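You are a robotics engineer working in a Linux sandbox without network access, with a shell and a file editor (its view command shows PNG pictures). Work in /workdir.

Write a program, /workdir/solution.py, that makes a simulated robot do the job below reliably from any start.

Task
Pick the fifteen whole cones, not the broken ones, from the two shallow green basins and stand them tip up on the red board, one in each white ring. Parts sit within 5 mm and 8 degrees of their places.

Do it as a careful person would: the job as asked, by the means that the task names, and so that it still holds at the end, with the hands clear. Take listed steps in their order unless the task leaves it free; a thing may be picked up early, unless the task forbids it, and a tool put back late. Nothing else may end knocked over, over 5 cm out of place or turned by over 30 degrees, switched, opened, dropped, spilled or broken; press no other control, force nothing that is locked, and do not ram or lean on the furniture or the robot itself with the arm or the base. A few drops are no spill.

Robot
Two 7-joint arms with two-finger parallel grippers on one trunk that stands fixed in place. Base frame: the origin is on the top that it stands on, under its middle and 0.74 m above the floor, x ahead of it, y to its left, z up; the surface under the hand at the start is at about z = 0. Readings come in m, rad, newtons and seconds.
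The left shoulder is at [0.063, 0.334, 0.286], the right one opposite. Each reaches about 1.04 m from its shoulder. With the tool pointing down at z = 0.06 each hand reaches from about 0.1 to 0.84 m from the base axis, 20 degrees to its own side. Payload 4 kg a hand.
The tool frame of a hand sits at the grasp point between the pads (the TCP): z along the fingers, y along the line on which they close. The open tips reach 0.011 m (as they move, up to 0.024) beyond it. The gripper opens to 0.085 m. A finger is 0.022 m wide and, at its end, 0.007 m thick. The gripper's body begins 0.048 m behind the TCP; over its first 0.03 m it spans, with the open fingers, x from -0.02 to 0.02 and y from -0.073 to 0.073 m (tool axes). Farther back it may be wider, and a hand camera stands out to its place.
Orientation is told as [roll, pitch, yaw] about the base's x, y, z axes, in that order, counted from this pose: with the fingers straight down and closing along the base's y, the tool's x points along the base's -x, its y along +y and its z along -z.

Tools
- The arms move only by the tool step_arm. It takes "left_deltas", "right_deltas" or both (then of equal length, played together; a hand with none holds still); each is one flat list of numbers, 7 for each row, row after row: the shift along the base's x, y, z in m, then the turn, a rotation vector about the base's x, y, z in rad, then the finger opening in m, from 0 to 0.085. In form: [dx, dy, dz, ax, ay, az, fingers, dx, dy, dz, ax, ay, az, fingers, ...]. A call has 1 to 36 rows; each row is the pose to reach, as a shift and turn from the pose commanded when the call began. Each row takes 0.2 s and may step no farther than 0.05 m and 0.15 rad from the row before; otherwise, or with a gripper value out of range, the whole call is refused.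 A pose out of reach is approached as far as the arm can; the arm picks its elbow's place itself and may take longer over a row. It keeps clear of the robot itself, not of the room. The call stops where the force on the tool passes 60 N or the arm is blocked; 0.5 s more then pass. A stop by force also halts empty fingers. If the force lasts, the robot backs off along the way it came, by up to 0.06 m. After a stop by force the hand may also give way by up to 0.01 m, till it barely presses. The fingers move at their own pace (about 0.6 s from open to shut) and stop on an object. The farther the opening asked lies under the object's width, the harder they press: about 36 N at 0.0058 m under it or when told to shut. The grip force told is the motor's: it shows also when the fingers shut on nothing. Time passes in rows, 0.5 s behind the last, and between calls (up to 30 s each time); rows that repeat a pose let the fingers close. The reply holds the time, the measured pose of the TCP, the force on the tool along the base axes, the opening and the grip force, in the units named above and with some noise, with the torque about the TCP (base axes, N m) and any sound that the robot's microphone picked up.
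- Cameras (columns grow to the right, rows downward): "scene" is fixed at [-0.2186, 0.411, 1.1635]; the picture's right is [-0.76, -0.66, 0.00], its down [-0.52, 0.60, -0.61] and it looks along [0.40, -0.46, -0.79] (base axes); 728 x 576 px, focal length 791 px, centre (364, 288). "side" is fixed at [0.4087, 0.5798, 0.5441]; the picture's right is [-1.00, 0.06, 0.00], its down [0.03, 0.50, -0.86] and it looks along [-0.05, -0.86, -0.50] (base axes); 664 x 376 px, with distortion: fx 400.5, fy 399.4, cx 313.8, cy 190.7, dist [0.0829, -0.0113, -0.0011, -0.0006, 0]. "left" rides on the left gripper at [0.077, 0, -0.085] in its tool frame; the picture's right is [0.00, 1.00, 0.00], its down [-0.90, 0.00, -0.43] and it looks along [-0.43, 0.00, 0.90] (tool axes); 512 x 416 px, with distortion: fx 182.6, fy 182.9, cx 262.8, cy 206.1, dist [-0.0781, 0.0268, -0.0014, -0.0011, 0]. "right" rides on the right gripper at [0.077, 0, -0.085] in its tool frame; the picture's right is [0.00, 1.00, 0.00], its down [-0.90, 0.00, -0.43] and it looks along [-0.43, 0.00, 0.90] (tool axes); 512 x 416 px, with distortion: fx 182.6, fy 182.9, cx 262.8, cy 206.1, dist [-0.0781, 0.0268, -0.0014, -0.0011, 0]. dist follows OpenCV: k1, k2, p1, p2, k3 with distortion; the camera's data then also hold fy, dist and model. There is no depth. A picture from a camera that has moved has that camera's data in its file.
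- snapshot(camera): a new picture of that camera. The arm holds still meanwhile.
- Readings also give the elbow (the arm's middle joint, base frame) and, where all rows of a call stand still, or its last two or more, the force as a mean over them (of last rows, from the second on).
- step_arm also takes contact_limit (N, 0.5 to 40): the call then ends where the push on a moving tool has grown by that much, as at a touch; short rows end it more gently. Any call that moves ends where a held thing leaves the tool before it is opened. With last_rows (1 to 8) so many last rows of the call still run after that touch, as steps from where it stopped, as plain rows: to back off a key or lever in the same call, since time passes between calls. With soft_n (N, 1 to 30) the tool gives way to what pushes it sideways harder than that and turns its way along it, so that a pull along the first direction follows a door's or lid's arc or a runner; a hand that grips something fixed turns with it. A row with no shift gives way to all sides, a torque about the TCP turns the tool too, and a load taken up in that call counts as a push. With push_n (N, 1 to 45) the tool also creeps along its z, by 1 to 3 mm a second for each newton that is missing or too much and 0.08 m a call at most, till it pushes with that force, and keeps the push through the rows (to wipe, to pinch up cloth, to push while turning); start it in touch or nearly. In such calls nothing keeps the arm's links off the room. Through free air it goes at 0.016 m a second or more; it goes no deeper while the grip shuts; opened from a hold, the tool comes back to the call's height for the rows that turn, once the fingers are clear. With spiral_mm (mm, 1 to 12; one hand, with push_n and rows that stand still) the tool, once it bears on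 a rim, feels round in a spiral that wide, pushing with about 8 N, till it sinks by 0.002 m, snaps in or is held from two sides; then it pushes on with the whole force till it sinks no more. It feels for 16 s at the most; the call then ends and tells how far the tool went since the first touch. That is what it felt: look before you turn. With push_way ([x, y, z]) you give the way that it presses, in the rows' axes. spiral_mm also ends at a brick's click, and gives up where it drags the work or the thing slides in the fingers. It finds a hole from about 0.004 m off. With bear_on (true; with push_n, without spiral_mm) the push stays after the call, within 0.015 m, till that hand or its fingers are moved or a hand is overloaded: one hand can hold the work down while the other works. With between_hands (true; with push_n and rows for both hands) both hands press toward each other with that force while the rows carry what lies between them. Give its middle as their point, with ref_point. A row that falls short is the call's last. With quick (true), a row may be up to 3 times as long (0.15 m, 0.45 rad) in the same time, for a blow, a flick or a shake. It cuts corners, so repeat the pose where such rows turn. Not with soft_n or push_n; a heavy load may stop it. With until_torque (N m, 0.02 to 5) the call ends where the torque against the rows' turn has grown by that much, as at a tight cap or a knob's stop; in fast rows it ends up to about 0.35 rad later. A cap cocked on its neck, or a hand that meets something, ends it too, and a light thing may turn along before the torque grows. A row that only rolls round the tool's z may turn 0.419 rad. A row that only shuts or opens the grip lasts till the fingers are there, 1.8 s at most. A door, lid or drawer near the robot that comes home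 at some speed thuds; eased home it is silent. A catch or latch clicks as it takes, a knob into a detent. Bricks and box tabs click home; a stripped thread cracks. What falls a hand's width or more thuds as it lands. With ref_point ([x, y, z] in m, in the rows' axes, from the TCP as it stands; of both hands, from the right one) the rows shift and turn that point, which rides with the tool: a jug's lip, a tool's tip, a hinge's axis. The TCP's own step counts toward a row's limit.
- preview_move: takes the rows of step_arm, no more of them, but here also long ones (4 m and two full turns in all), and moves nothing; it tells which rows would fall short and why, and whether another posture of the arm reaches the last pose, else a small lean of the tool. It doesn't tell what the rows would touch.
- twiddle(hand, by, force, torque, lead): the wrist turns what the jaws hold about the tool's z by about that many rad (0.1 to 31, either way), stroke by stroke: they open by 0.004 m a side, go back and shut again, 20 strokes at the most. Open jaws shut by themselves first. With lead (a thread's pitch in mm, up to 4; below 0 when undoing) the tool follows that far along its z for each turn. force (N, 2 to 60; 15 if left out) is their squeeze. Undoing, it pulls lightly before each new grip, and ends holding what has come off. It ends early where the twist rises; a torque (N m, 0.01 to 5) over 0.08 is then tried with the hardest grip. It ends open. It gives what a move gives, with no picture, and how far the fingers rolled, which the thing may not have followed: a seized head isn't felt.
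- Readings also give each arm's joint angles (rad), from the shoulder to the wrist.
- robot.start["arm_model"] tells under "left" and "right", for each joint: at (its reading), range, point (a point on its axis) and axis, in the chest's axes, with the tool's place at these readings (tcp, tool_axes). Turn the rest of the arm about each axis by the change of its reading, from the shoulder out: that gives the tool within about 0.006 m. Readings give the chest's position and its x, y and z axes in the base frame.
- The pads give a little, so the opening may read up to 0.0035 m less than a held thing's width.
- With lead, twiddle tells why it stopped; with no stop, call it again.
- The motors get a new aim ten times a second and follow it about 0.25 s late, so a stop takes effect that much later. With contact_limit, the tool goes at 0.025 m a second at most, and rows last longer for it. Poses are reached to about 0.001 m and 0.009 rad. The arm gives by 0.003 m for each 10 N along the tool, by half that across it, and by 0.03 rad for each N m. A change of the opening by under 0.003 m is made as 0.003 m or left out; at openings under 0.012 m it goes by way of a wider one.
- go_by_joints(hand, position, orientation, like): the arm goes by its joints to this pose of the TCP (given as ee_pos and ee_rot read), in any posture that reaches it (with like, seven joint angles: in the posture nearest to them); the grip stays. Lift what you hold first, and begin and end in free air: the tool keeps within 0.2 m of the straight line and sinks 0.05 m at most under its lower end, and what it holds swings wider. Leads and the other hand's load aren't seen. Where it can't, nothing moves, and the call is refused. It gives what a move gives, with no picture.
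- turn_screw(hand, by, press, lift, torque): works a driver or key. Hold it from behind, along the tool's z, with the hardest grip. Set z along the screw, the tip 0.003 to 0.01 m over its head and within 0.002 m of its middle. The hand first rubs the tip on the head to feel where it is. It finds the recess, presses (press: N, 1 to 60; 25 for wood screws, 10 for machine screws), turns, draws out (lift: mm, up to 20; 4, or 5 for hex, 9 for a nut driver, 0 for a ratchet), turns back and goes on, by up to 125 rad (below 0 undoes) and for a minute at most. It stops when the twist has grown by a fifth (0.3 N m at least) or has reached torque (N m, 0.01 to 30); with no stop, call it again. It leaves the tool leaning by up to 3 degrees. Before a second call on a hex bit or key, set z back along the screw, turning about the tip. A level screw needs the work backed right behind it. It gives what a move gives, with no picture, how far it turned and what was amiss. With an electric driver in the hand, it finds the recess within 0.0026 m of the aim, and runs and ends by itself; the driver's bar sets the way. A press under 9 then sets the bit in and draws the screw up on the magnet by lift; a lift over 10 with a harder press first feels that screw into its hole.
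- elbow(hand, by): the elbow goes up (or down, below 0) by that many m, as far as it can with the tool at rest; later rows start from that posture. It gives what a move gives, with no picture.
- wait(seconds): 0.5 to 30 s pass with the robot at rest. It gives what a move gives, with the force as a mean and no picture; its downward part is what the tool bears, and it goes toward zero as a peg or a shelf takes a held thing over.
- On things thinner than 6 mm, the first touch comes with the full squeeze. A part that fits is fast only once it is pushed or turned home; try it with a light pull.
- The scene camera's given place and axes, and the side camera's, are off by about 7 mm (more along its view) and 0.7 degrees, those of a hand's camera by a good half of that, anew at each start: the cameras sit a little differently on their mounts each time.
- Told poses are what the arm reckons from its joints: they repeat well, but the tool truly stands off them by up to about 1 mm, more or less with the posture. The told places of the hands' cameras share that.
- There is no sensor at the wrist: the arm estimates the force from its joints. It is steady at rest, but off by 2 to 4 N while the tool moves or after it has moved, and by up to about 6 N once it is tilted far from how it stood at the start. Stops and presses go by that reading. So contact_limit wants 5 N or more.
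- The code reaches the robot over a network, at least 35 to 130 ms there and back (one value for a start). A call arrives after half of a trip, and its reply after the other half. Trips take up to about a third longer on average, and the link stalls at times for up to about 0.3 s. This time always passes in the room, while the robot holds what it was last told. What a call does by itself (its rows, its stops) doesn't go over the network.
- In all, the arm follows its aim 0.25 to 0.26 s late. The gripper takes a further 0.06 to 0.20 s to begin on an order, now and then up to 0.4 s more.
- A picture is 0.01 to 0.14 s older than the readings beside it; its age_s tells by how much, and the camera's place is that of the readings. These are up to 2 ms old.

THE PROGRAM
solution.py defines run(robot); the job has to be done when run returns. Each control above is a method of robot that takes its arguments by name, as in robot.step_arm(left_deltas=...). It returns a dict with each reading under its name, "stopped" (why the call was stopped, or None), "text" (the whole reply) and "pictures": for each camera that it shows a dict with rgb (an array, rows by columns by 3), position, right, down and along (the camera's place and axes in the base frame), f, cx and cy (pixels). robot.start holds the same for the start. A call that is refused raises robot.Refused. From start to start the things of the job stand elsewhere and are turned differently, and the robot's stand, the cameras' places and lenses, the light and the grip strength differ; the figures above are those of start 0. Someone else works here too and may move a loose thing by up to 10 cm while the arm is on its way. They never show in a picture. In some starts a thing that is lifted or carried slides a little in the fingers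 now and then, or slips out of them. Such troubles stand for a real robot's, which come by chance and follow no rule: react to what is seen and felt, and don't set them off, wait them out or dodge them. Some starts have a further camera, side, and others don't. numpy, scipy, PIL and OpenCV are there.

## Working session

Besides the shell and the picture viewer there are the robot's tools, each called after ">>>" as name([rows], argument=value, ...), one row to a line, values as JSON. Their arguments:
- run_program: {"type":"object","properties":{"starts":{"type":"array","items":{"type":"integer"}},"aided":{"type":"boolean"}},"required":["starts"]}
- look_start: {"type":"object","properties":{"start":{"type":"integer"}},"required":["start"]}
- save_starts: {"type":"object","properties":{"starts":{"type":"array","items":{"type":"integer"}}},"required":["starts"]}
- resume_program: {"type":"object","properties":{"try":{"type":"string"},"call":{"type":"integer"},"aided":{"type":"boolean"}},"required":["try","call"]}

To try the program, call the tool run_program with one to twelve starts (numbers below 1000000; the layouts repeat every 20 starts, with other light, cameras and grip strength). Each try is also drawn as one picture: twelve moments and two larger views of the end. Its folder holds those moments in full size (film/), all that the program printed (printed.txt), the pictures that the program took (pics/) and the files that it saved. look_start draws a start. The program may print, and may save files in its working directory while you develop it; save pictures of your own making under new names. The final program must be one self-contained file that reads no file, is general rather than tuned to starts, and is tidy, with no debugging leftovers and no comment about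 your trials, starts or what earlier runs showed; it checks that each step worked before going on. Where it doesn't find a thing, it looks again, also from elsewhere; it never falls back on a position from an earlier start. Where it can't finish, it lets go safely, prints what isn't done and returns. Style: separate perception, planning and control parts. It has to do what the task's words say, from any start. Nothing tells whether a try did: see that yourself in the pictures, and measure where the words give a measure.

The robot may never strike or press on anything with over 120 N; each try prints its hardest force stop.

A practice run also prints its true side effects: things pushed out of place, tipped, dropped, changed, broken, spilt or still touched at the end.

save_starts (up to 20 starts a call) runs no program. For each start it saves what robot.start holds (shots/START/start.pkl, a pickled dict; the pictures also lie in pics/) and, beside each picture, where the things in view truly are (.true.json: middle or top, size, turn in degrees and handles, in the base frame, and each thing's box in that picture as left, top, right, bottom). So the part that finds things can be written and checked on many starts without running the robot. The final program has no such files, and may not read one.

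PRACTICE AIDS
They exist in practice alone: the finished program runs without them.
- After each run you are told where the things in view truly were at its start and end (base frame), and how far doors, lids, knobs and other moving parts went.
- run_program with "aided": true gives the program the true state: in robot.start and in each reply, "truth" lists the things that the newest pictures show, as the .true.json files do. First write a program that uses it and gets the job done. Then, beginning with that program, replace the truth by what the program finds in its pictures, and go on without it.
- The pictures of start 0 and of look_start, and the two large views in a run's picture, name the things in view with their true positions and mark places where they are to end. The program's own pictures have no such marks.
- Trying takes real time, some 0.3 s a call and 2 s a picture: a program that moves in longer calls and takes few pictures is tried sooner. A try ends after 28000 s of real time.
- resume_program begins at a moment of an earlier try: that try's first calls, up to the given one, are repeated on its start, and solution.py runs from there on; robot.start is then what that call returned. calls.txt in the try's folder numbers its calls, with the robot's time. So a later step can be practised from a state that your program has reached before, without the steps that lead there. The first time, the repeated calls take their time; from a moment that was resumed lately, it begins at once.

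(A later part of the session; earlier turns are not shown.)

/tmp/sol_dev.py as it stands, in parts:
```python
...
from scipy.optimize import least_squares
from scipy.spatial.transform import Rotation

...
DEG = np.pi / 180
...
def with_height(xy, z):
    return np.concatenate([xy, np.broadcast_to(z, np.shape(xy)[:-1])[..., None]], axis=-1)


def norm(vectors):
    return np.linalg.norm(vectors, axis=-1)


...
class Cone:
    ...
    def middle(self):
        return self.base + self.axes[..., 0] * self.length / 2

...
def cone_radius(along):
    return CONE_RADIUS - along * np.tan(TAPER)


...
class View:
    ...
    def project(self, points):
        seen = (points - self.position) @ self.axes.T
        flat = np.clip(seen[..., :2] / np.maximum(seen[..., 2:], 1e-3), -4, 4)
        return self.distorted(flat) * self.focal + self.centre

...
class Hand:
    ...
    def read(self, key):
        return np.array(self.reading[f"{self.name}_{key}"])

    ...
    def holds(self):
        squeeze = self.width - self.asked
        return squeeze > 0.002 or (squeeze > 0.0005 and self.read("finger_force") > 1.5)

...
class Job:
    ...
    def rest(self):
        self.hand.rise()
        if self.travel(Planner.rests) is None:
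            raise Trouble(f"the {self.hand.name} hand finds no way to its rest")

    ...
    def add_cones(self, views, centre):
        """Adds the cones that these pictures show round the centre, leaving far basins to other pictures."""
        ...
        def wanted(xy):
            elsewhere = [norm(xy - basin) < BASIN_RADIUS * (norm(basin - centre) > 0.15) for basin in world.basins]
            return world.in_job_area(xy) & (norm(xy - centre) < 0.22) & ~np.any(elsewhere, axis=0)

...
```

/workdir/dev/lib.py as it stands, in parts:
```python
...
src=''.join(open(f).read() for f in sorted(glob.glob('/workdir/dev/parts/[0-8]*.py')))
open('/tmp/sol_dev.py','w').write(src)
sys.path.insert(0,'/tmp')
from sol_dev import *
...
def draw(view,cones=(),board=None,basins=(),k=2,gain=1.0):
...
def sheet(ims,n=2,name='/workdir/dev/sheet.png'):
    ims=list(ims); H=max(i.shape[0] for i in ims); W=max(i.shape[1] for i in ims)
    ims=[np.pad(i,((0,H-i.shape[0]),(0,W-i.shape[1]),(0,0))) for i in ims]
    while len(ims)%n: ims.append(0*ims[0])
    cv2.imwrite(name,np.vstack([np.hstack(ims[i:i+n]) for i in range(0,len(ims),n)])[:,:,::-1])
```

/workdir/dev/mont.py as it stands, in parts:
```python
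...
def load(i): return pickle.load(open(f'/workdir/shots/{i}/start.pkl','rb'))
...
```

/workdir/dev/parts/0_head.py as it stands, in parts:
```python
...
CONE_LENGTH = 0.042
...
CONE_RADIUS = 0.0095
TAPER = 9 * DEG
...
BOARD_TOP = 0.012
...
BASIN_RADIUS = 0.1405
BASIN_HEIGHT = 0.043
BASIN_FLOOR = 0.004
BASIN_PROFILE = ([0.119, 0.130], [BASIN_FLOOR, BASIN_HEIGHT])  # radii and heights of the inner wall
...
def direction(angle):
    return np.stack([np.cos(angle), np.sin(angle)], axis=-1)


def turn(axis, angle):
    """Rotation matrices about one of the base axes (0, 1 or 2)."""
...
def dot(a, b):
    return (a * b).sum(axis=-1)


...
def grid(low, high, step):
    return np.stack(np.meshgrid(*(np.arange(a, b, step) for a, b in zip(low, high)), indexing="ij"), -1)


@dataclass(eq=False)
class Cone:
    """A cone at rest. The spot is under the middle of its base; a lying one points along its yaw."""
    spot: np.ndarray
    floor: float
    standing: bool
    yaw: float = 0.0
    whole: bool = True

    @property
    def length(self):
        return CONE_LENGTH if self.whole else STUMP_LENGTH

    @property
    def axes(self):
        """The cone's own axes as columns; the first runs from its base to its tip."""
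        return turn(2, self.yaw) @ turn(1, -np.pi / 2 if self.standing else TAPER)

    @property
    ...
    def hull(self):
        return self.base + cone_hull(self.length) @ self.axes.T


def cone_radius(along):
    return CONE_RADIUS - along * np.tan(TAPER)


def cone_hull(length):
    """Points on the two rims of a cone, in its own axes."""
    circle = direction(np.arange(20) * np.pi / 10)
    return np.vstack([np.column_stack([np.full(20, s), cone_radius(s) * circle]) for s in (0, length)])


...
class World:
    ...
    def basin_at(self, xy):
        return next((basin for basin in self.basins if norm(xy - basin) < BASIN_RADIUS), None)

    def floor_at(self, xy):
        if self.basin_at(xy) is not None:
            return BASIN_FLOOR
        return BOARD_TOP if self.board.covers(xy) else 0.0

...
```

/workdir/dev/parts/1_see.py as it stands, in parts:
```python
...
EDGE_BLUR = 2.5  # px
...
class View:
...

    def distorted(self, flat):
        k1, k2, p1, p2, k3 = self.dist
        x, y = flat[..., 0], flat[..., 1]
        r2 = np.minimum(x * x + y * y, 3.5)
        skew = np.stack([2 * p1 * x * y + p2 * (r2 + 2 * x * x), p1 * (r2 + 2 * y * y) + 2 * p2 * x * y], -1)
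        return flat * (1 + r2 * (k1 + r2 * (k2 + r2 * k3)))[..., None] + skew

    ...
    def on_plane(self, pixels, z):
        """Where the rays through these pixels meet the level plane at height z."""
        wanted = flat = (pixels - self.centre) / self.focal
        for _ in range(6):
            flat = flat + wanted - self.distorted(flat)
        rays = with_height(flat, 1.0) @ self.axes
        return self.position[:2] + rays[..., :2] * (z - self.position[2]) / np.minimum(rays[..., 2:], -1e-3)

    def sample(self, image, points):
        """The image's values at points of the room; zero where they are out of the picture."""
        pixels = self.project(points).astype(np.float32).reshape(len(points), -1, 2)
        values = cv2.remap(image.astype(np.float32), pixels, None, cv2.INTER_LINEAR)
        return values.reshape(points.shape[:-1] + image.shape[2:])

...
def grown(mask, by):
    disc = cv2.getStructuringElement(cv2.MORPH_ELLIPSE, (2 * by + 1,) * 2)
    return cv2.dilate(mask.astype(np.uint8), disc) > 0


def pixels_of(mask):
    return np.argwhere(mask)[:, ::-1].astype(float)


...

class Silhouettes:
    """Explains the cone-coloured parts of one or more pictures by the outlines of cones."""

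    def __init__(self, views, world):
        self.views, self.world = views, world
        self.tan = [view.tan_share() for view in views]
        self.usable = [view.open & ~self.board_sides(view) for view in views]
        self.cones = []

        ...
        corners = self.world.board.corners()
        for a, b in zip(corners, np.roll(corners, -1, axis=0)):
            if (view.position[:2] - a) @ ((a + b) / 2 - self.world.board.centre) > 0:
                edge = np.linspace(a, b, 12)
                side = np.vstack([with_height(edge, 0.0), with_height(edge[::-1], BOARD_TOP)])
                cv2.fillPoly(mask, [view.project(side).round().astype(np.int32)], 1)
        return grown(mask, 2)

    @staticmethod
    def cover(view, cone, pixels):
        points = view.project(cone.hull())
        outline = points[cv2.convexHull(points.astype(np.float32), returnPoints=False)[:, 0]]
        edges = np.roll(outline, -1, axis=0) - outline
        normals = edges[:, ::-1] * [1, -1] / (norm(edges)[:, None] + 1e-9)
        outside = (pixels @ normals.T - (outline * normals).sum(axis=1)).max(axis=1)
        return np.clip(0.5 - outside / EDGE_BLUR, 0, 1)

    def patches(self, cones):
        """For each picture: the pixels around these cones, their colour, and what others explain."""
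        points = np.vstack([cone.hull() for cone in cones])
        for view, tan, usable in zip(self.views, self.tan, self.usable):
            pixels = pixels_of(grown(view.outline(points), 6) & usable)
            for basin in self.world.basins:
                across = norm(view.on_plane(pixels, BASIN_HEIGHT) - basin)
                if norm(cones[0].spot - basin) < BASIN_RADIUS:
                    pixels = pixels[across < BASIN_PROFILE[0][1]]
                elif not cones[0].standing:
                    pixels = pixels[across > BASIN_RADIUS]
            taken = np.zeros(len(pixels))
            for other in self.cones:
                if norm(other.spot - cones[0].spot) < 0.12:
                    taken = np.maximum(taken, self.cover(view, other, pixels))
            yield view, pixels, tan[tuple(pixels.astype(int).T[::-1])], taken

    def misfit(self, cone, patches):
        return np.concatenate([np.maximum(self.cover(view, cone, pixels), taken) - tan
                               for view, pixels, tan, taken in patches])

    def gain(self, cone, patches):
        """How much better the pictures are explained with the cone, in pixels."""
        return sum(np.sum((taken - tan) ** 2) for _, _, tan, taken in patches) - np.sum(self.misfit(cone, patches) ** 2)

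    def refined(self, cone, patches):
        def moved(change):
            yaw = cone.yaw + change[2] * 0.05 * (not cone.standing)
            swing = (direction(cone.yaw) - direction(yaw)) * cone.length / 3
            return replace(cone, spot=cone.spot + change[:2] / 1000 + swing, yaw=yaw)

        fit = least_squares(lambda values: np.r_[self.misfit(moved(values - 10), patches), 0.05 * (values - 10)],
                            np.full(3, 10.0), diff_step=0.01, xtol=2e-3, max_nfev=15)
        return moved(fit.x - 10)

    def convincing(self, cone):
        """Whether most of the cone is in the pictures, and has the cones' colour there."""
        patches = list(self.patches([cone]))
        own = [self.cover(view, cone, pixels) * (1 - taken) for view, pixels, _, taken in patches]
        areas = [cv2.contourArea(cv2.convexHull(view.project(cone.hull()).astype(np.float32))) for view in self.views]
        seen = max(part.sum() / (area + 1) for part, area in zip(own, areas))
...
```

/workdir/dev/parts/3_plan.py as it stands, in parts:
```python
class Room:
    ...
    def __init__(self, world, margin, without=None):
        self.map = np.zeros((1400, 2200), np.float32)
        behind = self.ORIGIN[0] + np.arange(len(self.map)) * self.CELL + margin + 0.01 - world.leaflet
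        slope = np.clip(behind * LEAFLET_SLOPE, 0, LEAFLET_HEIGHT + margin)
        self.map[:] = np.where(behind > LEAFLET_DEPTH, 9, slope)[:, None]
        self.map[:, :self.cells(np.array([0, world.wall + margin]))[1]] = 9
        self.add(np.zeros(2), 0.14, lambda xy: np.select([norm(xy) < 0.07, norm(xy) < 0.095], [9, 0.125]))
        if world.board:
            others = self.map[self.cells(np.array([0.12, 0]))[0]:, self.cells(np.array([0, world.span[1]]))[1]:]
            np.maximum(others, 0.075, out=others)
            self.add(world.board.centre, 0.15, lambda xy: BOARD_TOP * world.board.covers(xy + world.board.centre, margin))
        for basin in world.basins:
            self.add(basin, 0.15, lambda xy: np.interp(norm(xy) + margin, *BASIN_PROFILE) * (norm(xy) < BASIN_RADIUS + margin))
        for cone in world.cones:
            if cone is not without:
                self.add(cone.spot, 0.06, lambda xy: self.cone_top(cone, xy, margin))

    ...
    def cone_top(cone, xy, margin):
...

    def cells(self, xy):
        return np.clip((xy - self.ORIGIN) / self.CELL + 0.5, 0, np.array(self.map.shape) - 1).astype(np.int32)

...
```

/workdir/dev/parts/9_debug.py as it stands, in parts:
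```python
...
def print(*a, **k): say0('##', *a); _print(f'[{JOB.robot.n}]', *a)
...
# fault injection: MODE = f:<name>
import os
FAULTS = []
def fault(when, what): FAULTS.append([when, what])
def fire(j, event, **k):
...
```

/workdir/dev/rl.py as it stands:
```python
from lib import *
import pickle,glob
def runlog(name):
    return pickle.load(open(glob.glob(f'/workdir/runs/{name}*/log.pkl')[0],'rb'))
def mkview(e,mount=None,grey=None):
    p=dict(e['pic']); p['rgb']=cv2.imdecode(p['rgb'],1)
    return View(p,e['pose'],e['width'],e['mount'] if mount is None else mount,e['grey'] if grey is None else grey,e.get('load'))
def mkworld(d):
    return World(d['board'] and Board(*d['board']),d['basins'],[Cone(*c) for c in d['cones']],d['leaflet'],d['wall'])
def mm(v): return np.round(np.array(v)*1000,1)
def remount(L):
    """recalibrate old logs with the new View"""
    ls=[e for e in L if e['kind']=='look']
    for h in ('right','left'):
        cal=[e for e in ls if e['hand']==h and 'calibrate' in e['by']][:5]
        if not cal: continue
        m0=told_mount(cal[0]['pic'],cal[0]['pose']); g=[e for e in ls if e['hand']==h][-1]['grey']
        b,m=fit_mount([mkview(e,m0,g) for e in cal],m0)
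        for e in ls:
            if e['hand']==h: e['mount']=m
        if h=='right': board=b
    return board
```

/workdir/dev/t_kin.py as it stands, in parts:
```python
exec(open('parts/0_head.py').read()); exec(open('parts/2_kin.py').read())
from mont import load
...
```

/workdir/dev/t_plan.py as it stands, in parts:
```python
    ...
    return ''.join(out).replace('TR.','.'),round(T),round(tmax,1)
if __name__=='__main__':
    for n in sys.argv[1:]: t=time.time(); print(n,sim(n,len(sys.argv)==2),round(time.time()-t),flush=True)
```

```bash
cd /workdir/dev; cat > t1.py <<'E'
from rl import *
ims=[]
def crop(v,W,c,r=46,k=4):
    im=draw(v,W.cones,k=k,gain=1.3); p=v.project(with_height(np.array(c),.01))*k
    x,y=int(p[0]),int(p[1]); im=np.pad(im,((r*k,)*2,(r*k,)*2,(0,0))); return im[y+r*k//7:y+2*r*k-r*k//7,x+r*k//7:x+2*r*k-r*k//7]
for name,cs in (('017_start47',[(.433,-.156),(.26,-.206),(.361,-.382)]),('017_start48',[(.37,-.1)]),('017_start49',[(.384,-.168),(.425,-.115),(.314,-.585)]),('017_start60',[(.431,-.198)])):
    L=runlog(name); iw=[i for i,e in enumerate(L) if e['kind']=='world'][-1]; W=mkworld(L[iw]['world'])
    ls=[mkview(e) for e in [e for e in L[:iw] if e['kind']=='look'][-6:]]
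    print(name,mm(W.board.centre),mm(W.basins).tolist(),W.leaflet.round(3),[(mm(c.middle[:2]).tolist(),round(c.yaw/DEG)%360,c.floor,c.whole) for c in W.cones if not c.standing])
    for c in cs: ims.append(crop(min(ls,key=lambda v:norm(v.position[:2]-c)),W,c))
sheet(ims,4)
E
python3 t1.py
```

```text
017_start47 [ 343.9 -259.7] [[237.4, 21.4], [286.8, -571.3]] 0.517 [([361.5, -381.7], 354, 0.0, True), ([432.5, -156.1], 85, 0.0, True), ([260.8, -207.0], 257, 0.0, True), ([164.8, 54.3], 300, 0.004, False), ([234.2, -630.7], 251, 0.004, False), ([339.8, -512.8], 263, 0.004, False)]
017_start48 [ 295.3 -409.9] [[289.5, -735.8], [284.4, -95.8]] 0.473 [([365.7, -100.8], 85, 0.004, True), ([222.1, -46.6], 283, 0.004, False), ([229.7, -786.6], 247, 0.004, False)]
017_start49 [ 345.7 -408.5] [[268.4, -735.0], [329.6, -77.5]] 0.557 [([315.7, -584.1], 346, 0.0, True), ([384.6, -166.9], 11, 0.004, True), ([424.2, -136.7], 29, 0.004, True), ([430.8, -93.1], 81, 0.004, True), ([279.4, -15.1], 269, 0.004, False), ([308.0, -665.2], 274, 0.004, False), ([228.9, -802.6], 264, 0.004, False)]
017_start60 [ 345.2 -259.9] [[268.7, -579.9], [285.3, 58.3]] 0.548 [([431.6, -198.9], 287, 0.0, True), ([208.7, 81.6], 304, 0.004, False), ([316.6, -518.0], 266, 0.004, False), ([220.2, -643.3], 255, 0.004, False)]
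```

View /workdir/dev/sheet.png

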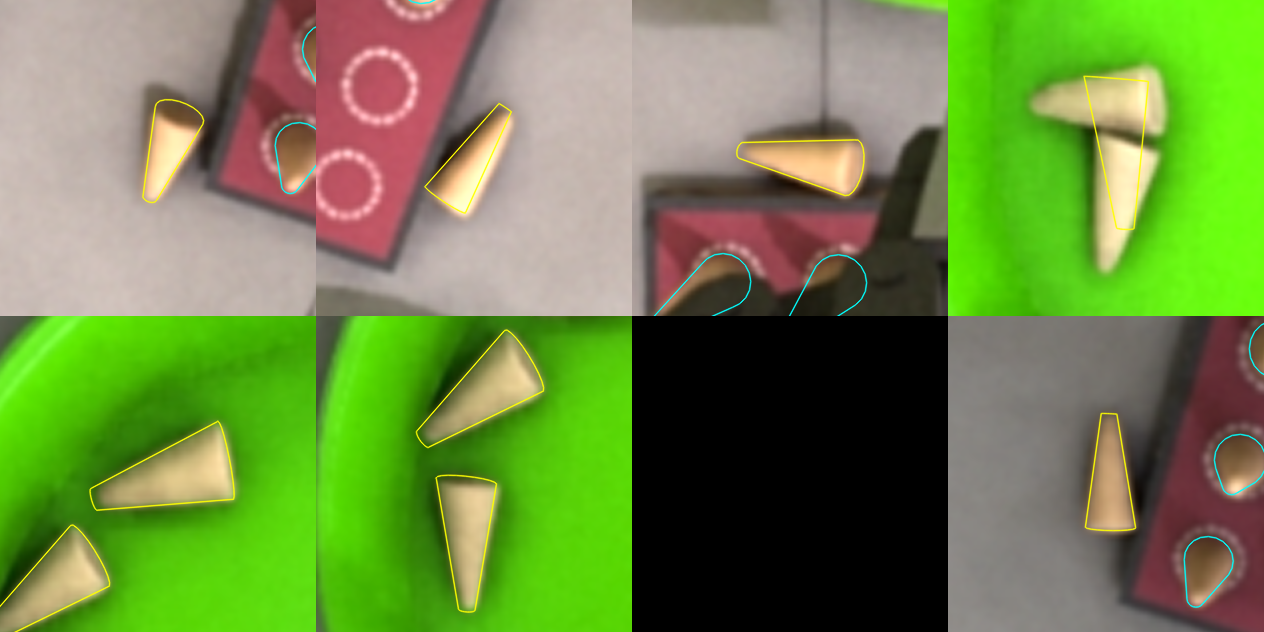

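```bash
cd /workdir/dev; cp -r parts parts_v15; python3 - <<'E'
p='parts/1_see.py'; s=open(p).read()
a=s.index("    def patches(self, cones):")
s=s[:a]+'''    def patches(self, cones):
        """For each picture: the pixels around these cones, their colour, and what the known cones explain."""
        points, first, patches = np.vstack([cone.hull() for cone in cones]), cones[0], []
        for view, tan, usable in zip(self.views, self.tan, self.usable):
            pixels = pixels_of(grown(view.outline(points), 6) & usable)
            for basin in self.world.basins:
                across = norm(view.on_plane(pixels, BASIN_HEIGHT) - basin)
                if basin is self.world.basin_at(first.middle[:2]):
                    pixels = pixels[across < BASIN_PROFILE[0][1]]
                elif not all(cone.standing for cone in cones):
                    pixels = pixels[across > BASIN_RADIUS]
            patches.append(Patch(view, pixels, tan[tuple(pixels.astype(int).T[::-1])], np.zeros(len(pixels))))
        return self.beside([other for other in self.cones if norm(other.spot - first.spot) < 0.14], patches)

    @staticmethod
    def beside(cones, patches):
        """The patches with these cones explaining their part as well."""
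        return [replace(patch, taken=np.max([patch.taken] + [patch.cover(cone) for cone in cones], axis=0))
                for patch in patches]

    def misfit(self, cones, patches):
        return np.concatenate([patch.taken - patch.tan for patch in self.beside(cones, patches)])

    def gain(self, cones, patches):
        """How much better the pictures are explained with these cones, in pixels."""
        return np.sum(self.misfit([], patches) ** 2) - np.sum(self.misfit(cones, patches) ** 2)

    def refined(self, cone, patches):
        def moved(change):
            yaw = cone.yaw + change[2] * 0.05 * (not cone.standing)
            swing = (direction(cone.yaw) - direction(yaw)) * cone.length / 3
            return replace(cone, spot=cone.spot + change[:2] / 1000 + swing, yaw=yaw)

        fit = least_squares(lambda values: np.r_[self.misfit([moved(values - 10)], patches), 0.05 * (values - 10)],
                            np.full(3, 10.0), diff_step=0.01, xtol=2e-3, max_nfev=15)
        return moved(fit.x - 10)

    def convincing(self, cone):
        """Whether most of the cone is in the pictures, and has the cones' colour there."""
        patches = self.patches([cone])
        own = [patch.cover(cone) * (1 - patch.taken) for patch in patches]
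        areas = [cv2.contourArea(cv2.convexHull(view.project(cone.hull()).astype(np.float32))) for view in self.views]
        seen = max(part.sum() / (area + 1) for part, area in zip(own, areas))
        return seen > 0.6 and self.gain([cone], patches) > 0.45 * sum(np.sum(part ** 2) for part in own)

    def guesses(self, view, tan, pixel):
        """Cones of each kind that have their thick end at this pixel and their waist on the cones' colour."""
        floor = self.world.floor_at(view.on_plane(pixel, 0.014))
        xy = view.on_plane(pixel, floor + 0.008)
        cones = [Cone(view.on_plane(pixel, floor + z), floor, True) for z in (0.0, 0.008, 0.016)]
        cones += [Cone(xy - 0.009 * direction(yaw), floor, False, yaw, whole)
                  for yaw in np.arange(24) * 15 * DEG for whole in {True, floor == BOARD_TOP}]
        waists = np.array([cone.base + 0.6 * cone.length * cone.axes[:, 0] for cone in cones])
        return [cone for cone, share in zip(cones, view.sample(tan, waists)) if share > 0.3 or cone.standing]

    @staticmethod
    def layouts(guesses, patches):
        """The most promising sets of guesses, each made up of other kinds. Cones that touch make one
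        blob, so every guess is tried as the first and joined by those that explain most of the rest."""
        covers = np.array([np.concatenate([patch.cover(cone) for patch in patches]) for cone in guesses], np.float32)
        worth = np.concatenate([(1 - patch.taken) * (2 * patch.tan - 1) for patch in patches]).astype(np.float32)
        layouts, taken = [[cone] for cone in guesses], covers.copy()
        for _ in range(3):
            gains = ((1 - taken) * worth) @ covers.T
            gains[gains < 0.35 * covers.sum(axis=1)] = 0
            for index in np.flatnonzero(gains.any(axis=1)):
                layouts[index].append(guesses[gains[index].argmax()])
                taken[index] = np.maximum(taken[index], covers[gains[index].argmax()])
        best = {}
        for index in np.argsort(-(taken @ worth) * [plausibility(layout) for layout in layouts]):
            best.setdefault(tuple(sorted((cone.standing, cone.whole) for cone in layouts[index])), layouts[index])
        return list(best.values())[:4]

    def best_of(self, layouts, patches):
        """The set of cones that suits the pictures best, once each cone is fitted beside the others of its set."""
        for layout in layouts:
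            for index in list(range(len(layout))) * min(len(layout), 2):
                layout[index] = self.refined(layout[index], self.beside(layout[:index] + layout[index + 1:], patches))
        return max(layouts, key=lambda layout: self.gain(layout, patches) * plausibility(layout))

    def confirm(self, expected):
        """Refits the expected cones. Returns for each what was found in its place, or None."""
        found = {}
        self.cones = list(expected)
        for cone in expected:
            self.cones.remove(cone)
            fitted = self.refined(cone, self.patches([cone]))
            found[cone] = fitted if self.convincing(fitted) else None
            self.cones.append(found[cone] or cone)
        return found

    def identify(self, cone):
        """One of the known cones, or the broken cone in its place if that suits the pictures better."""
        self.cones.remove(cone)
        thick_end = cone.spot + 0.009 * direction(cone.yaw)
        yaws = cone.yaw + np.arange(6) * 60 * DEG
        kinds = [cone] + [Cone(thick_end - 0.009 * direction(yaw), cone.floor, False, yaw, False) for yaw in yaws]
        self.cones += self.best_of([[kind] for kind in kinds], self.patches(kinds))
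        return self.cones[-1]

    def cone_at(self, view, tan, pixel, thick, stride):
        """The cone that shows at this pixel, in a blob of which the mask holds the thick parts."""
        seeds = pixels_of(thick)
        seeds = seeds[((seeds - pixel) % stride == 0).all(axis=1) & (norm(seeds - pixel) < 14 * stride)]
        guesses = [cone for seed in seeds[norm(seeds - pixel).argsort()] for cone in self.guesses(view, tan, seed)]
        patches = self.patches(guesses)
        layout = self.best_of(self.layouts(guesses, patches), patches)
        return min(layout, key=lambda cone: view.outside(cone.hull(), pixel[None])[0])

    def discover(self, wanted):
        """Finds cones for the blobs that are still unexplained, where wanted(xy) holds."""
        known = len(self.cones)
        for view, tan, usable in zip(self.views, self.tan, self.usable):
            blobs = (tan > 0.5) & usable
            everywhere = pixels_of(blobs)
            blobs[blobs] = wanted(view.on_plane(everywhere, 0.014))
            unexplained = blobs.astype(np.uint8)
            for cone in self.cones:
                unexplained[view.outline(cone.hull())] = 0
            while True:
                thickness = cv2.distanceTransform(unexplained, cv2.DIST_L2, 5)
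                _, thickest, _, (column, row) = cv2.minMaxLoc(thickness)
                if thickest < 2.5:
                    break
                pixel = np.array([column, row], float)
                size = (with_height(view.on_plane(pixel, 0.014), 0.014) - view.position) @ view.axes[2] / view.focal[0]
                if thickest * size > 0.0045:
                    labels = cv2.connectedComponents(unexplained)[1]
                    thick = (labels == labels[row, column]) & (thickness * size > 0.0045)
                    cone = self.cone_at(view, tan, pixel, thick, max(round(0.003 / size), 1))
                    if self.convincing(cone):
                        self.cones.append(cone)
                        unexplained[view.outline(cone.hull())] = 0
                cv2.circle(unexplained, (column, row), int(thickest) + 1, 0, -1)
        return self.cones[known:]
'''
a=s.index("    @staticmethod\n    def cover(view, cone, pixels):"); b=s.index("    def patches(self, cones):")
s=s[:a]+s[b:]
s=s.replace('''    def distorted(self, flat):''','''    def outside(self, points, pixels):
        """How far these pixels lie outside the outline of the convex body with these points."""
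        points = self.project(points)
        outline = points[cv2.convexHull(points.astype(np.float32), returnPoints=False)[:, 0]]
        edges = np.roll(outline, -1, axis=0) - outline
        normals = edges[:, ::-1] * [1, -1] / (norm(edges)[:, None] + 1e-9)
        return (pixels @ normals.T - dot(outline, normals)).max(axis=1)

    def distorted(self, flat):''')
s=s.replace('''class Silhouettes:''','''@dataclass
class Patch:
    """Some pixels of a picture, how much each has the cones' colour, and how much of that is explained."""
    view: View
    pixels: np.ndarray
    tan: np.ndarray
    taken: np.ndarray

    def cover(self, cone):
        return np.clip(0.5 - self.view.outside(cone.hull(), self.pixels) / EDGE_BLUR, 0, 1)


def plausibility(cones):
    """Of two explanations that fit alike, the one with fewer cones and none upright in a basin is preferred."""
    return 0.95 ** len(cones) * (0.85 if any(cone.standing and cone.floor == BASIN_FLOOR for cone in cones) else 1)


class Silhouettes:''')
open(p,'w').write(s)
p='parts/0_head.py'; s=open(p).read()
s=s.replace("if norm(xy - basin) < BASIN_RADIUS), None)","if norm(xy - basin) < BASIN_PROFILE[0][0] + 0.003), None)")
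open(p,'w').write(s)
E
cat > t_see.py <<'E'
# replay perception of all logged surveys against the truth and the logged result
from rl import *
import sys,time
def kind(c): return 'S' if c.standing else 'w' if c.whole else 'b'
def errs(cones,T):
    out=[]
    for t in T:
        c=min(cones,key=lambda c:norm(c.middle-t['centre'])); k='b' if t['name'][0]=='b' else 'S' if t['tilt']<30 else 'w'
        d=norm(c.middle[:2]-t['centre'][:2])
        if d>.004 or k!=kind(c): out.append(f"{k}{mm(t['centre'][:2]).astype(int)}>{kind(c)}{d*1000:.0f}")
    return out
for d in sorted(sum((glob.glob(f'/workdir/runs/{a}*/log.pkl') for a in sys.argv[1:]),[])):
    name=d.split('/')[-2]; L=pickle.load(open(d,'rb')); tt=[]; n=0
    for iw in [i for i,e in enumerate(L) if e['kind']=='world']:
        W=mkworld(L[iw]['world']); old=W.cones; W.cones=[]
        ls=[e for e in L[:iw] if e['kind']=='look' and 'survey' in e['by'] and 'views_of' in e['by']][-6:]
        J=Job.__new__(Job); J.world=W; t=time.time()
        for k in (0,2,4):
            vs=[mkview(e) for e in ls[k:k+2]]
            mid=np.mean([v.on_plane(v.project(v.tcp+v.tool@[.065,0,.195]),0) for v in vs],0)
            c=W.board.centre if k==0 else min(W.basins,key=lambda b:norm(b-mid))
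            J.add_cones(vs,c)
        tt.append(time.time()-t); n+=1
        T=list({tuple(np.round(t['centre'],3)):t for e in ls for t in e['truth'] if t['name'] in('whole cone','broken cone')}.values())
        cnt=lambda C:(sum(c.whole for c in C),sum(not c.whole for c in C))
        a,b=errs(old,T),errs(W.cones,T)
        if a or b or cnt(W.cones)!=(15,3): print(name,L[iw]['n'],'old',cnt(old),*a,'| new',cnt(W.cones),*b,flush=True)
    print(name,n,'surveys',round(np.mean(tt),1),round(max(tt),1),flush=True)
E
(python3 t_see.py 016 017_start47 > o1.txt 2>&1 &  OMP_NUM_THREADS=1 python3 t_see.py 017_start48 017_start49 > o2.txt 2>&1; wait); cat o1.txt o2.txt
```

```text
Still running in the background as job /tmp/bash_jobs.1000/118232a09b83 (pid 5171).
```

```bash
cd /workdir/dev; cat /tmp/bash_jobs.1000/118232a09b83/rc 2>/dev/null; ps aux | grep t_see | head; cat o1.txt o2.txt
```

```text
0
agent     5206  0.0  0.0   4320  2596 ?        S    22:55   0:00 grep t_see
016_start45 26 old (15, 3) | new (13, 8) w[ 265 -512]>b2 w[ 243 -652]>b2 w[ 298 -667]>w5
016_start45 93 old (15, 3) | new (14, 5) w[ 298 -667]>b3
016_start45 126 old (15, 4) w[364  29]>b3 w[358  64]>w6 | new (15, 7) w[358  64]>w6 w[ 222 -547]>w5 w[ 352 -632]>b2 w[ 298 -667]>w4
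016_start45 257 old (15, 4) w[364  29]>b2 w[358  64]>w5 | new (15, 3)
016_start45 328 old (15, 4) w[364  29]>b2 w[358  64]>w5 w[448 -32]>w5 | new (15, 3) w[448 -32]>w6
016_start45 478 old (14, 4) w[363  27]>b3 S[ 365 -244]>w15 w[358  64]>w6 S[ 385 -259]>w10 | new (11, 7) S[ 345 -259]>w11 w[ 221 -179]>b9 S[ 365 -244]>w13 S[ 385 -259]>w12 w[ 243 -652]>b3 w[448 -32]>b16
016_start45 539 old (13, 3) w[ 446 -347]>w7 S[ 365 -244]>w15 w[358  64]>w21 S[ 385 -259]>w10 w[448 -32]>w103 | new (13, 5) w[ 446 -347]>w7 w[363  27]>b3 w[ 221 -179]>b9 S[ 385 -259]>w12 w[448 -32]>b100
016_start45 558 old (14, 3) w[ 446 -347]>w7 S[ 365 -244]>w15 S[ 385 -259]>w10 | new (11, 11) w[363  27]>b3 w[ 221 -179]>b9 S[ 365 -244]>w13 S[ 385 -259]>w12 w[ 243 -652]>b3 w[448 -32]>b3 w[ 298 -667]>b3
016_start45 739 old (15, 3) | new (13, 6) w[ 446 -347]>b6 w[ 298 -667]>b3
016_start45 1021 old (15, 3) | new (14, 5) w[448 -32]>b4
016_start45 12 surveys 15.9 26.4
016_start46 29 old (15, 3) | new (13, 7) w[ 271 -615]>b3 w[ 333 -743]>b2
016_start46 78 old (15, 3) | new (12, 10) w[238  19]>b9 w[ 271 -615]>b4 w[ 255 -669]>w6 w[ 333 -743]>b2
016_start46 117 old (15, 3) | new (12, 8) w[238  19]>b8 w[ 464 -273]>S11 w[ 271 -615]>b4 w[ 410 -664]>b2
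016_start46 172 old (15, 3) | new (14, 7) w[ 255 -669]>b6 w[ 333 -743]>b3
016_start46 315 old (15, 3) | new (12, 9) w[ 333 -743]>b2 w[ 410 -664]>b2 w[ 386 -723]>b2
016_start46 387 old (15, 3) | new (13, 6) w[357  36]>b8 w[ 333 -743]>b2
016_start46 516 old (14, 3) S[ 364 -345]>w15 S[ 385 -360]>w11 | new (12, 6) w[357  36]>b4 S[ 364 -345]>w12 S[ 385 -360]>w12 w[ 333 -743]>b9 S[ 344 -361]>w13
016_start46 586 old (14, 3) S[ 366 -346]>w14 S[ 385 -360]>w10 | new (14, 5) w[ 333 -743]>b2
016_start46 638 old (15, 3) | new (14, 4) w[ 333 -743]>b9
016_start46 10 surveys 17.6 24.9
017_start47 59 old (15, 3) | new (15, 4)
017_start47 153 old (15, 3) | new (13, 7) w[ 232 -518]>b3 w[ 283 -651]>b3
017_start47 174 old (15, 3) | new (14, 6) w[ 232 -518]>b3
017_start47 250 old (15, 3) | new (14, 6) w[ 283 -651]>b3
017_start47 296 old (15, 3) | new (14, 5) w[ 283 -651]>b3
017_start47 341 old (14, 4) w[ 420 -100]>b6 S[ 385 -260]>w14 | new (12, 7) w[ 420 -100]>S163 w[ 283 -651]>b7 w[ 367 -579]>b2
017_start47 368 old (15, 3) | new (13, 7) w[ 283 -651]>b3 w[ 337 -636]>b2
017_start47 403 old (15, 3) | new (13, 7) w[ 260 -206]>b4 w[ 283 -651]>b3
017_start47 439 old (15, 3) | new (14, 5) w[ 283 -651]>b3
017_start47 544 old (15, 3) | new (13, 7) w[ 283 -651]>b3 w[ 367 -579]>b3
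017_start47 578 old (14, 3) w[ 420 -100]>w65 | new (13, 5) w[ 420 -100]>w65 w[ 283 -651]>b3
017_start47 609 old (15, 3) | new (14, 5) w[ 283 -651]>b3
017_start47 917 old (15, 3) | new (15, 4) w[ 260 -206]>w4
017_start47 945 old (15, 3) | new (15, 4) w[ 260 -206]>w5
017_start47 18 surveys 18.1 23.0
Traceback (most recent call last):
  File "/workdir/dev/t_see.py", line 15, in <module>
    W=mkworld(L[iw]['world']); old=W.cones; W.cones=[]
  File "/workdir/dev/rl.py", line 9, in mkworld
    return World(d['board'] and Board(*d['board']),d['basins'],[Cone(*c) for c in d['cones']],d['leaflet'],d['wall'])
           ^^^^^
NameError: name 'World' is not defined. Did you mean: 'mkworld'?
```

```bash
cd /workdir/dev; python3 - <<'E'
p='parts/1_see.py'; s=open(p).read()
def rep(a,b):
    global s
    assert s.count(a)==1,a
    s=s.replace(a,b)
rep('''        layouts, taken = [[cone] for cone in guesses], covers.copy()
        for _ in range(3):
            gains = ((1 - taken) * worth) @ covers.T
            gains[gains < 0.35 * covers.sum(axis=1)] = 0
            for index in np.flatnonzero(gains.any(axis=1)):
                layouts[index].append(guesses[gains[index].argmax()])
                taken[index] = np.maximum(taken[index], covers[gains[index].argmax()])
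''','''        clashing = clashes(guesses)
        layouts, taken, barred = [[cone] for cone in guesses], covers.copy(), clashing.copy()
        for _ in range(3):
            gains = ((1 - taken) * worth) @ covers.T
            gains[barred | (gains < 0.35 * covers.sum(axis=1))] = 0
            for index in np.flatnonzero(gains.any(axis=1)):
                partner = gains[index].argmax()
                layouts[index].append(guesses[partner])
                taken[index] = np.maximum(taken[index], covers[partner])
                barred[index] |= clashing[partner]
''')
rep('''        return max(layouts, key=lambda layout: self.gain(layout, patches) * plausibility(layout))
''','''        return max(layouts, key=lambda layout: self.gain(layout, patches) * plausibility(layout)
                   / (1 + np.triu(clashes(layout), 1).any()))
''')
rep('''def plausibility(cones):''','''def clashes(cones):
    """For each pair of these cones, whether they would have to reach into each other."""
    along = np.array([np.linspace(0.006, cone.length - 0.005, 4) for cone in cones])
    centres = np.vstack([cone.base + s[:, None] * cone.axes[:, 0] for cone, s in zip(cones, along)])
    radii = cone_radius(along).ravel()
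    overlap = radii[:, None] + radii - cdist(centres, centres)
    return (overlap > 0.006).reshape(len(cones), 4, len(cones), 4).any(axis=(1, 3))


def plausibility(cones):''')
open(p,'w').write(s)
p='parts/0_head.py'; s=open(p).read()
rep("from scipy.spatial.transform","from scipy.spatial.distance import cdist\nfrom scipy.spatial.transform")
open(p,'w').write(s)
p='lib.py'; s=open(p).read()
rep('''open('/tmp/sol_dev.py','w').write(src)
''','''import os
os.makedirs(f'/tmp/sd{os.getpid()}',exist_ok=True); open(f'/tmp/sd{os.getpid()}/sol_dev.py','w').write(src)
''')
rep("sys.path.insert(0,'/tmp')","sys.path.insert(0,f'/tmp/sd{os.getpid()}')")
open(p,'w').write(s)
p='t_see.py'; s=open(p).read()
rep("        W=mkworld(L[iw]['world']);","        if os.environ.get('ONLY') and str(L[iw]['n']) not in os.environ['ONLY'].split(): continue\n        W=mkworld(L[iw]['world']);")
open(p,'w').write(s)
E
export OMP_NUM_THREADS=1 OPENBLAS_NUM_THREADS=1; (timeout 500 python3 t_see.py 016_start45 > o1.txt 2>&1 &  timeout 500 python3 t_see.py 016_start46 > o2.txt 2>&1; wait); cat o1.txt o2.txt
```

```text
016_start45 93 old (15, 3) | new (13, 7) w[ 243 -652]>b5 w[ 285 -587]>b5
016_start45 126 old (15, 4) w[364  29]>b3 w[358  64]>w6 | new (15, 3)
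016_start45 257 old (15, 4) w[364  29]>b2 w[358  64]>w5 | new (15, 4) w[ 222 -547]>w5
016_start45 328 old (15, 4) w[364  29]>b2 w[358  64]>w5 w[448 -32]>w5 | new (13, 6) w[ 243 -652]>b2 w[448 -32]>b5
016_start45 478 old (14, 4) w[363  27]>b3 S[ 365 -244]>w15 w[358  64]>w6 S[ 385 -259]>w10 | new (13, 4) S[ 345 -259]>w11 S[ 365 -244]>w13 S[ 385 -259]>w12 w[448 -32]>b16
016_start45 539 old (13, 3) w[ 446 -347]>w7 S[ 365 -244]>w15 w[358  64]>w21 S[ 385 -259]>w10 w[448 -32]>w103 | new (14, 4) w[ 446 -347]>w7 w[363  27]>b3 S[ 385 -259]>w12 w[448 -32]>b100
016_start45 558 old (14, 3) w[ 446 -347]>w7 S[ 365 -244]>w15 S[ 385 -259]>w10 | new (14, 8) w[363  27]>b3 S[ 385 -259]>w12 w[ 243 -652]>b6 w[448 -32]>b3
016_start45 1021 old (15, 3) | new (14, 5) w[448 -32]>b4
016_start45 1035 old (15, 3) | new (14, 5) w[448 -32]>b5
016_start45 1049 old (15, 3) | new (14, 4) w[448 -32]>b15
016_start45 12 surveys 22.3 41.6
016_start46 29 old (15, 3) | new (12, 9) w[ 271 -615]>b6 w[ 330 -665]>b5 w[ 324 -586]>b5
016_start46 78 old (15, 3) | new (14, 5) w[ 255 -669]>b6
016_start46 117 old (15, 3) | new (13, 8) w[ 271 -615]>b6 w[ 330 -665]>w5 w[ 386 -723]>b4
016_start46 172 old (15, 3) | new (13, 8) w[ 275 -613]>b4 w[ 255 -669]>b6 w[ 330 -665]>w5
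016_start46 315 old (15, 3) | new (14, 5) w[ 386 -723]>b4
016_start46 387 old (15, 3) | new (13, 7) w[ 333 -743]>b3 w[ 386 -723]>b4
016_start46 516 old (14, 3) S[ 364 -345]>w15 S[ 385 -360]>w11 | new (13, 5) w[288  60]>b7 S[ 364 -345]>w12 S[ 385 -360]>w12 S[ 344 -361]>w13
016_start46 586 old (14, 3) S[ 366 -346]>w14 S[ 385 -360]>w10 | new (15, 3)
016_start46 10 surveys 25.3 35.1
```

```bash
cd /workdir/dev; cat > t2.py <<'E'
from rl import *
def survey_views(name,n,c):
    L=runlog(name); iw=[i for i,e in enumerate(L) if e['kind']=='world' and e['n']==n][0]; W=mkworld(L[iw]['world'])
    ls=[mkview(e) for e in [e for e in L[:iw] if e['kind']=='look' and 'survey' in e['by']][-6:]]
    k=min((0,2,4),key=lambda k:norm((ls[k].position+ls[k+1].position)[:2]/2-c)); W.cones=[]
    return W,ls[k:k+2]
def crop(v,cones,c,img=None,r=40,k=4):
    v=copy(v)
    if img is not None: v.raw=np.repeat(img[...,None],3,2)*160
    im=draw(v,cones,k=k,gain=1.3); p=v.project(with_height(np.array(c),.01))*k
    x,y=int(p[0]),int(p[1]); im=np.pad(im,((r*k,)*2,(r*k,)*2,(0,0))); return im[y:y+2*r*k,x:x+2*r*k]
if __name__=='__main__':
  ims=[]
  for name,n,c in (('016_start46',29,(.28,-.62)),('016_start46',516,(.365,-.35)),('016_start45',1021,(.448,-.032))):
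    W,vs=survey_views(name,n,c); S=Silhouettes(vs,W)
    f=S.best_of
    def spy(layouts,patches):
        r=f(layouts,patches); print([(''.join('S' if c.standing else 'w' if c.whole else 'b' for c in l),round(S.gain(l,patches))) for l in layouts]); return r
    S.best_of=spy
    C=S.discover(lambda xy:norm(xy-c)<.04); print()
    for v,t in zip(vs,S.tan): ims+=[crop(v,[],c),crop(v,C,c,t)]
  sheet(ims,4)
E
python3 t2.py
```

```text
[('bb', 644), ('w', 596), ('wb', 625), ('Sb', 654)]
[('b', 341), ('w', 288), ('S', 294)]

[('ww', 709), ('Sw', 703), ('SS', 592), ('w', 469)]
[('w', 317), ('S', 296), ('SS', 315)]
[('S', 281), ('w', 167)]

[('bb', 170), ('wb', 165), ('w', 152), ('ww', 168)]
[('b', 75), ('w', 70), ('S', 44)]
```

View /workdir/dev/sheet.png

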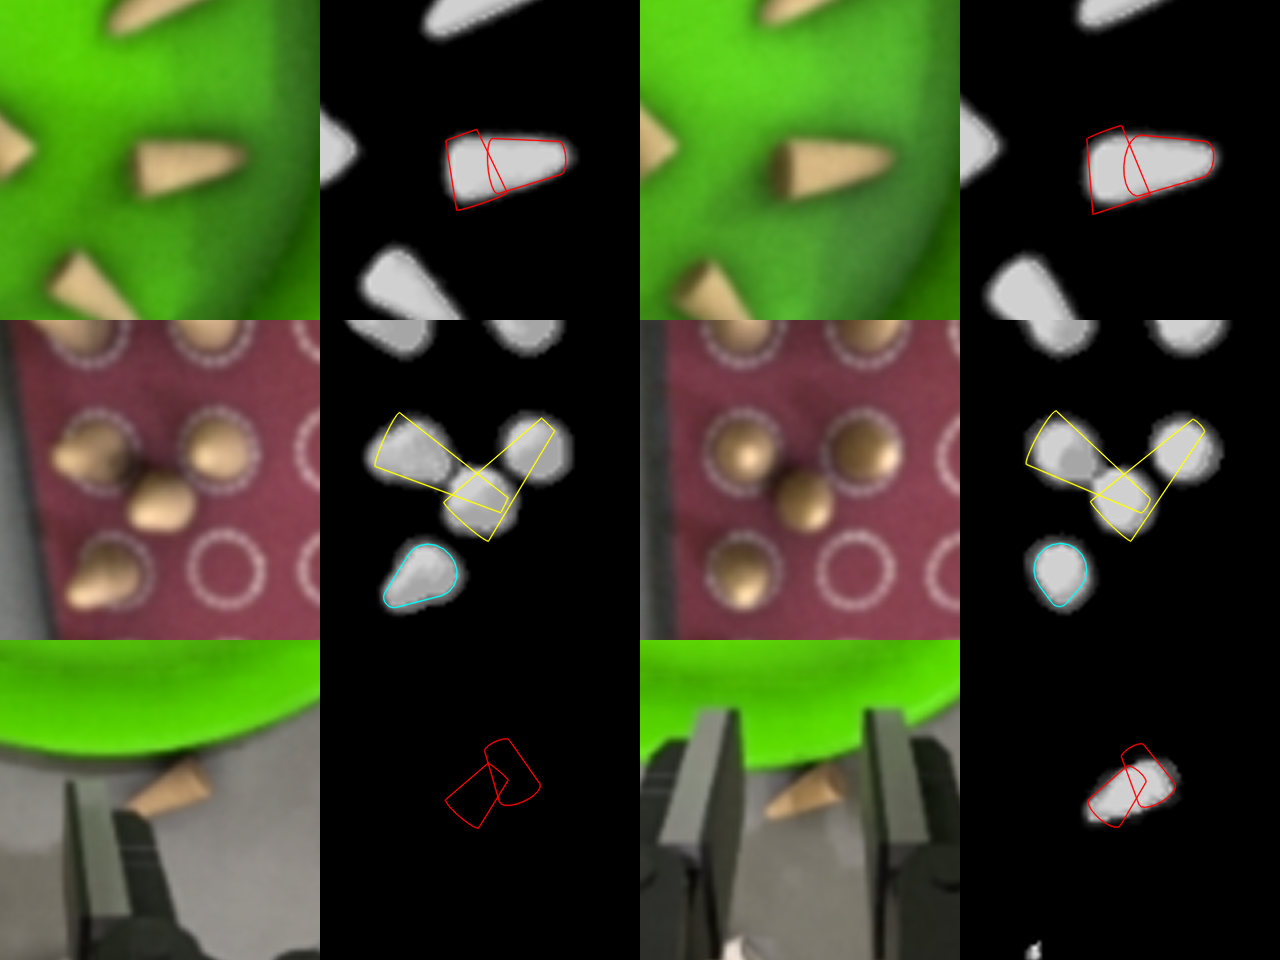

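```bash
cd /workdir/dev; python3 - <<'E'
p='parts/1_see.py'; s=open(p).read()
def rep(a,b):
    global s
    assert s.count(a)==1,a
    s=s.replace(a,b)
a=s.index("    along = np.array([np.linspace(0.006"); b=s.index("def plausibility")
s=s[:a]+'''    spots = np.array([cone.spot for cone in cones])
    xy = grid(spots.min(axis=0) - CONE_LENGTH, spots.max(axis=0) + CONE_LENGTH, 0.002).reshape(-1, 2)
    footprints = np.array([cone.top(xy, -0.0015) > 0 for cone in cones], np.float32)
    return footprints @ footprints.T > 3


'''+s[b:]
rep("0.95 ** len(cones)","0.9 ** len(cones)")
rep("(2 * patch.tan - 1) for patch","(3 * patch.tan - 2) for patch")
rep("gains < 0.35 * covers.sum(axis=1)","gains < 0.1 * covers.sum(axis=1)")
open(p,'w').write(s)
p='parts/0_head.py'; s=open(p).read()
rep("from scipy.spatial.distance import cdist\n","")
rep('''        return self.base + cone_hull(self.length) @ self.axes.T
''','''        return self.base + cone_hull(self.length) @ self.axes.T

    def top(self, xy, margin):
        """The height of the cone over these places if it is widened by a margin, and zero beside it."""
        if self.standing:
            inside = CONE_RADIUS + margin - norm(xy - self.spot)
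            return (self.floor + np.minimum(inside / np.tan(TAPER), self.length)) * (inside > 0)
        along, across = np.moveaxis((xy - self.spot) @ turn(2, self.yaw)[:2, :2], -1, 0)
        radius = cone_radius(np.clip(along - margin, 0, None))
        inside = (along > -margin - 0.0015) & (along < self.length + margin) & (np.abs(across) < radius + margin)
        return (self.floor + 2 * radius) * inside
''')
open(p,'w').write(s)
p='parts/3_plan.py'; s=open(p).read()
a=s.index("    @staticmethod\n    def cone_top"); b=s.index("    def cells(self, xy):")
s=s[:a]+s[b:]
rep("lambda xy: self.cone_top(cone, xy, margin))","lambda xy: cone.top(xy + cone.spot, margin))")
open(p,'w').write(s)
E
python3 t2.py
export OMP_NUM_THREADS=1 OPENBLAS_NUM_THREADS=1; (timeout 500 python3 t_see.py 016_start45 > o1.txt 2>&1 &  timeout 500 python3 t_see.py 016_start46 > o2.txt 2>&1; wait); cat o1.txt o2.txt
```

```text
[('w', 596), ('b', 489), ('bb', 644), ('Sb', 654)]

[('SS', 592), ('wS', 703), ('w', 469), ('SSS', 619)]
[('S', 296), ('w', 294), ('SS', 314)]
[('S', 281), ('w', 168)]

[('w', 152), ('bb', 170), ('b', 132), ('Sb', 159)]
[('b', 75), ('w', 69), ('S', 44)]

016_start45 126 old (15, 4) w[364  29]>b3 w[358  64]>w6 | new (15, 3)
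016_start45 257 old (15, 4) w[364  29]>b2 w[358  64]>w5 | new (15, 3)
016_start45 328 old (15, 4) w[364  29]>b2 w[358  64]>w5 w[448 -32]>w5 | new (15, 3) w[448 -32]>w4
016_start45 478 old (14, 4) w[363  27]>b3 S[ 365 -244]>w15 w[358  64]>w6 S[ 385 -259]>w10 | new (14, 3) S[ 345 -259]>w11 S[ 365 -244]>w12 S[ 385 -259]>w13
016_start45 539 old (13, 3) w[ 446 -347]>w7 S[ 365 -244]>w15 w[358  64]>w21 S[ 385 -259]>w10 w[448 -32]>w103 | new (15, 3) S[ 385 -259]>w12 w[448 -32]>w102
016_start45 558 old (14, 3) w[ 446 -347]>w7 S[ 365 -244]>w15 S[ 385 -259]>w10 | new (15, 3) w[ 446 -347]>w7 S[ 385 -259]>w12
016_start45 1021 old (15, 3) | new (14, 5) w[448 -32]>b4
016_start45 1035 old (15, 3) | new (14, 5) w[448 -32]>b5
016_start45 1049 old (15, 3) | new (14, 4) w[448 -32]>b15
016_start45 12 surveys 17.6 31.8
016_start46 516 old (14, 3) S[ 364 -345]>w15 S[ 385 -360]>w11 | new (14, 3) S[ 364 -345]>w13 S[ 344 -361]>w13
016_start46 586 old (14, 3) S[ 366 -346]>w14 S[ 385 -360]>w10 | new (15, 3)
016_start46 10 surveys 20.1 29.3
```

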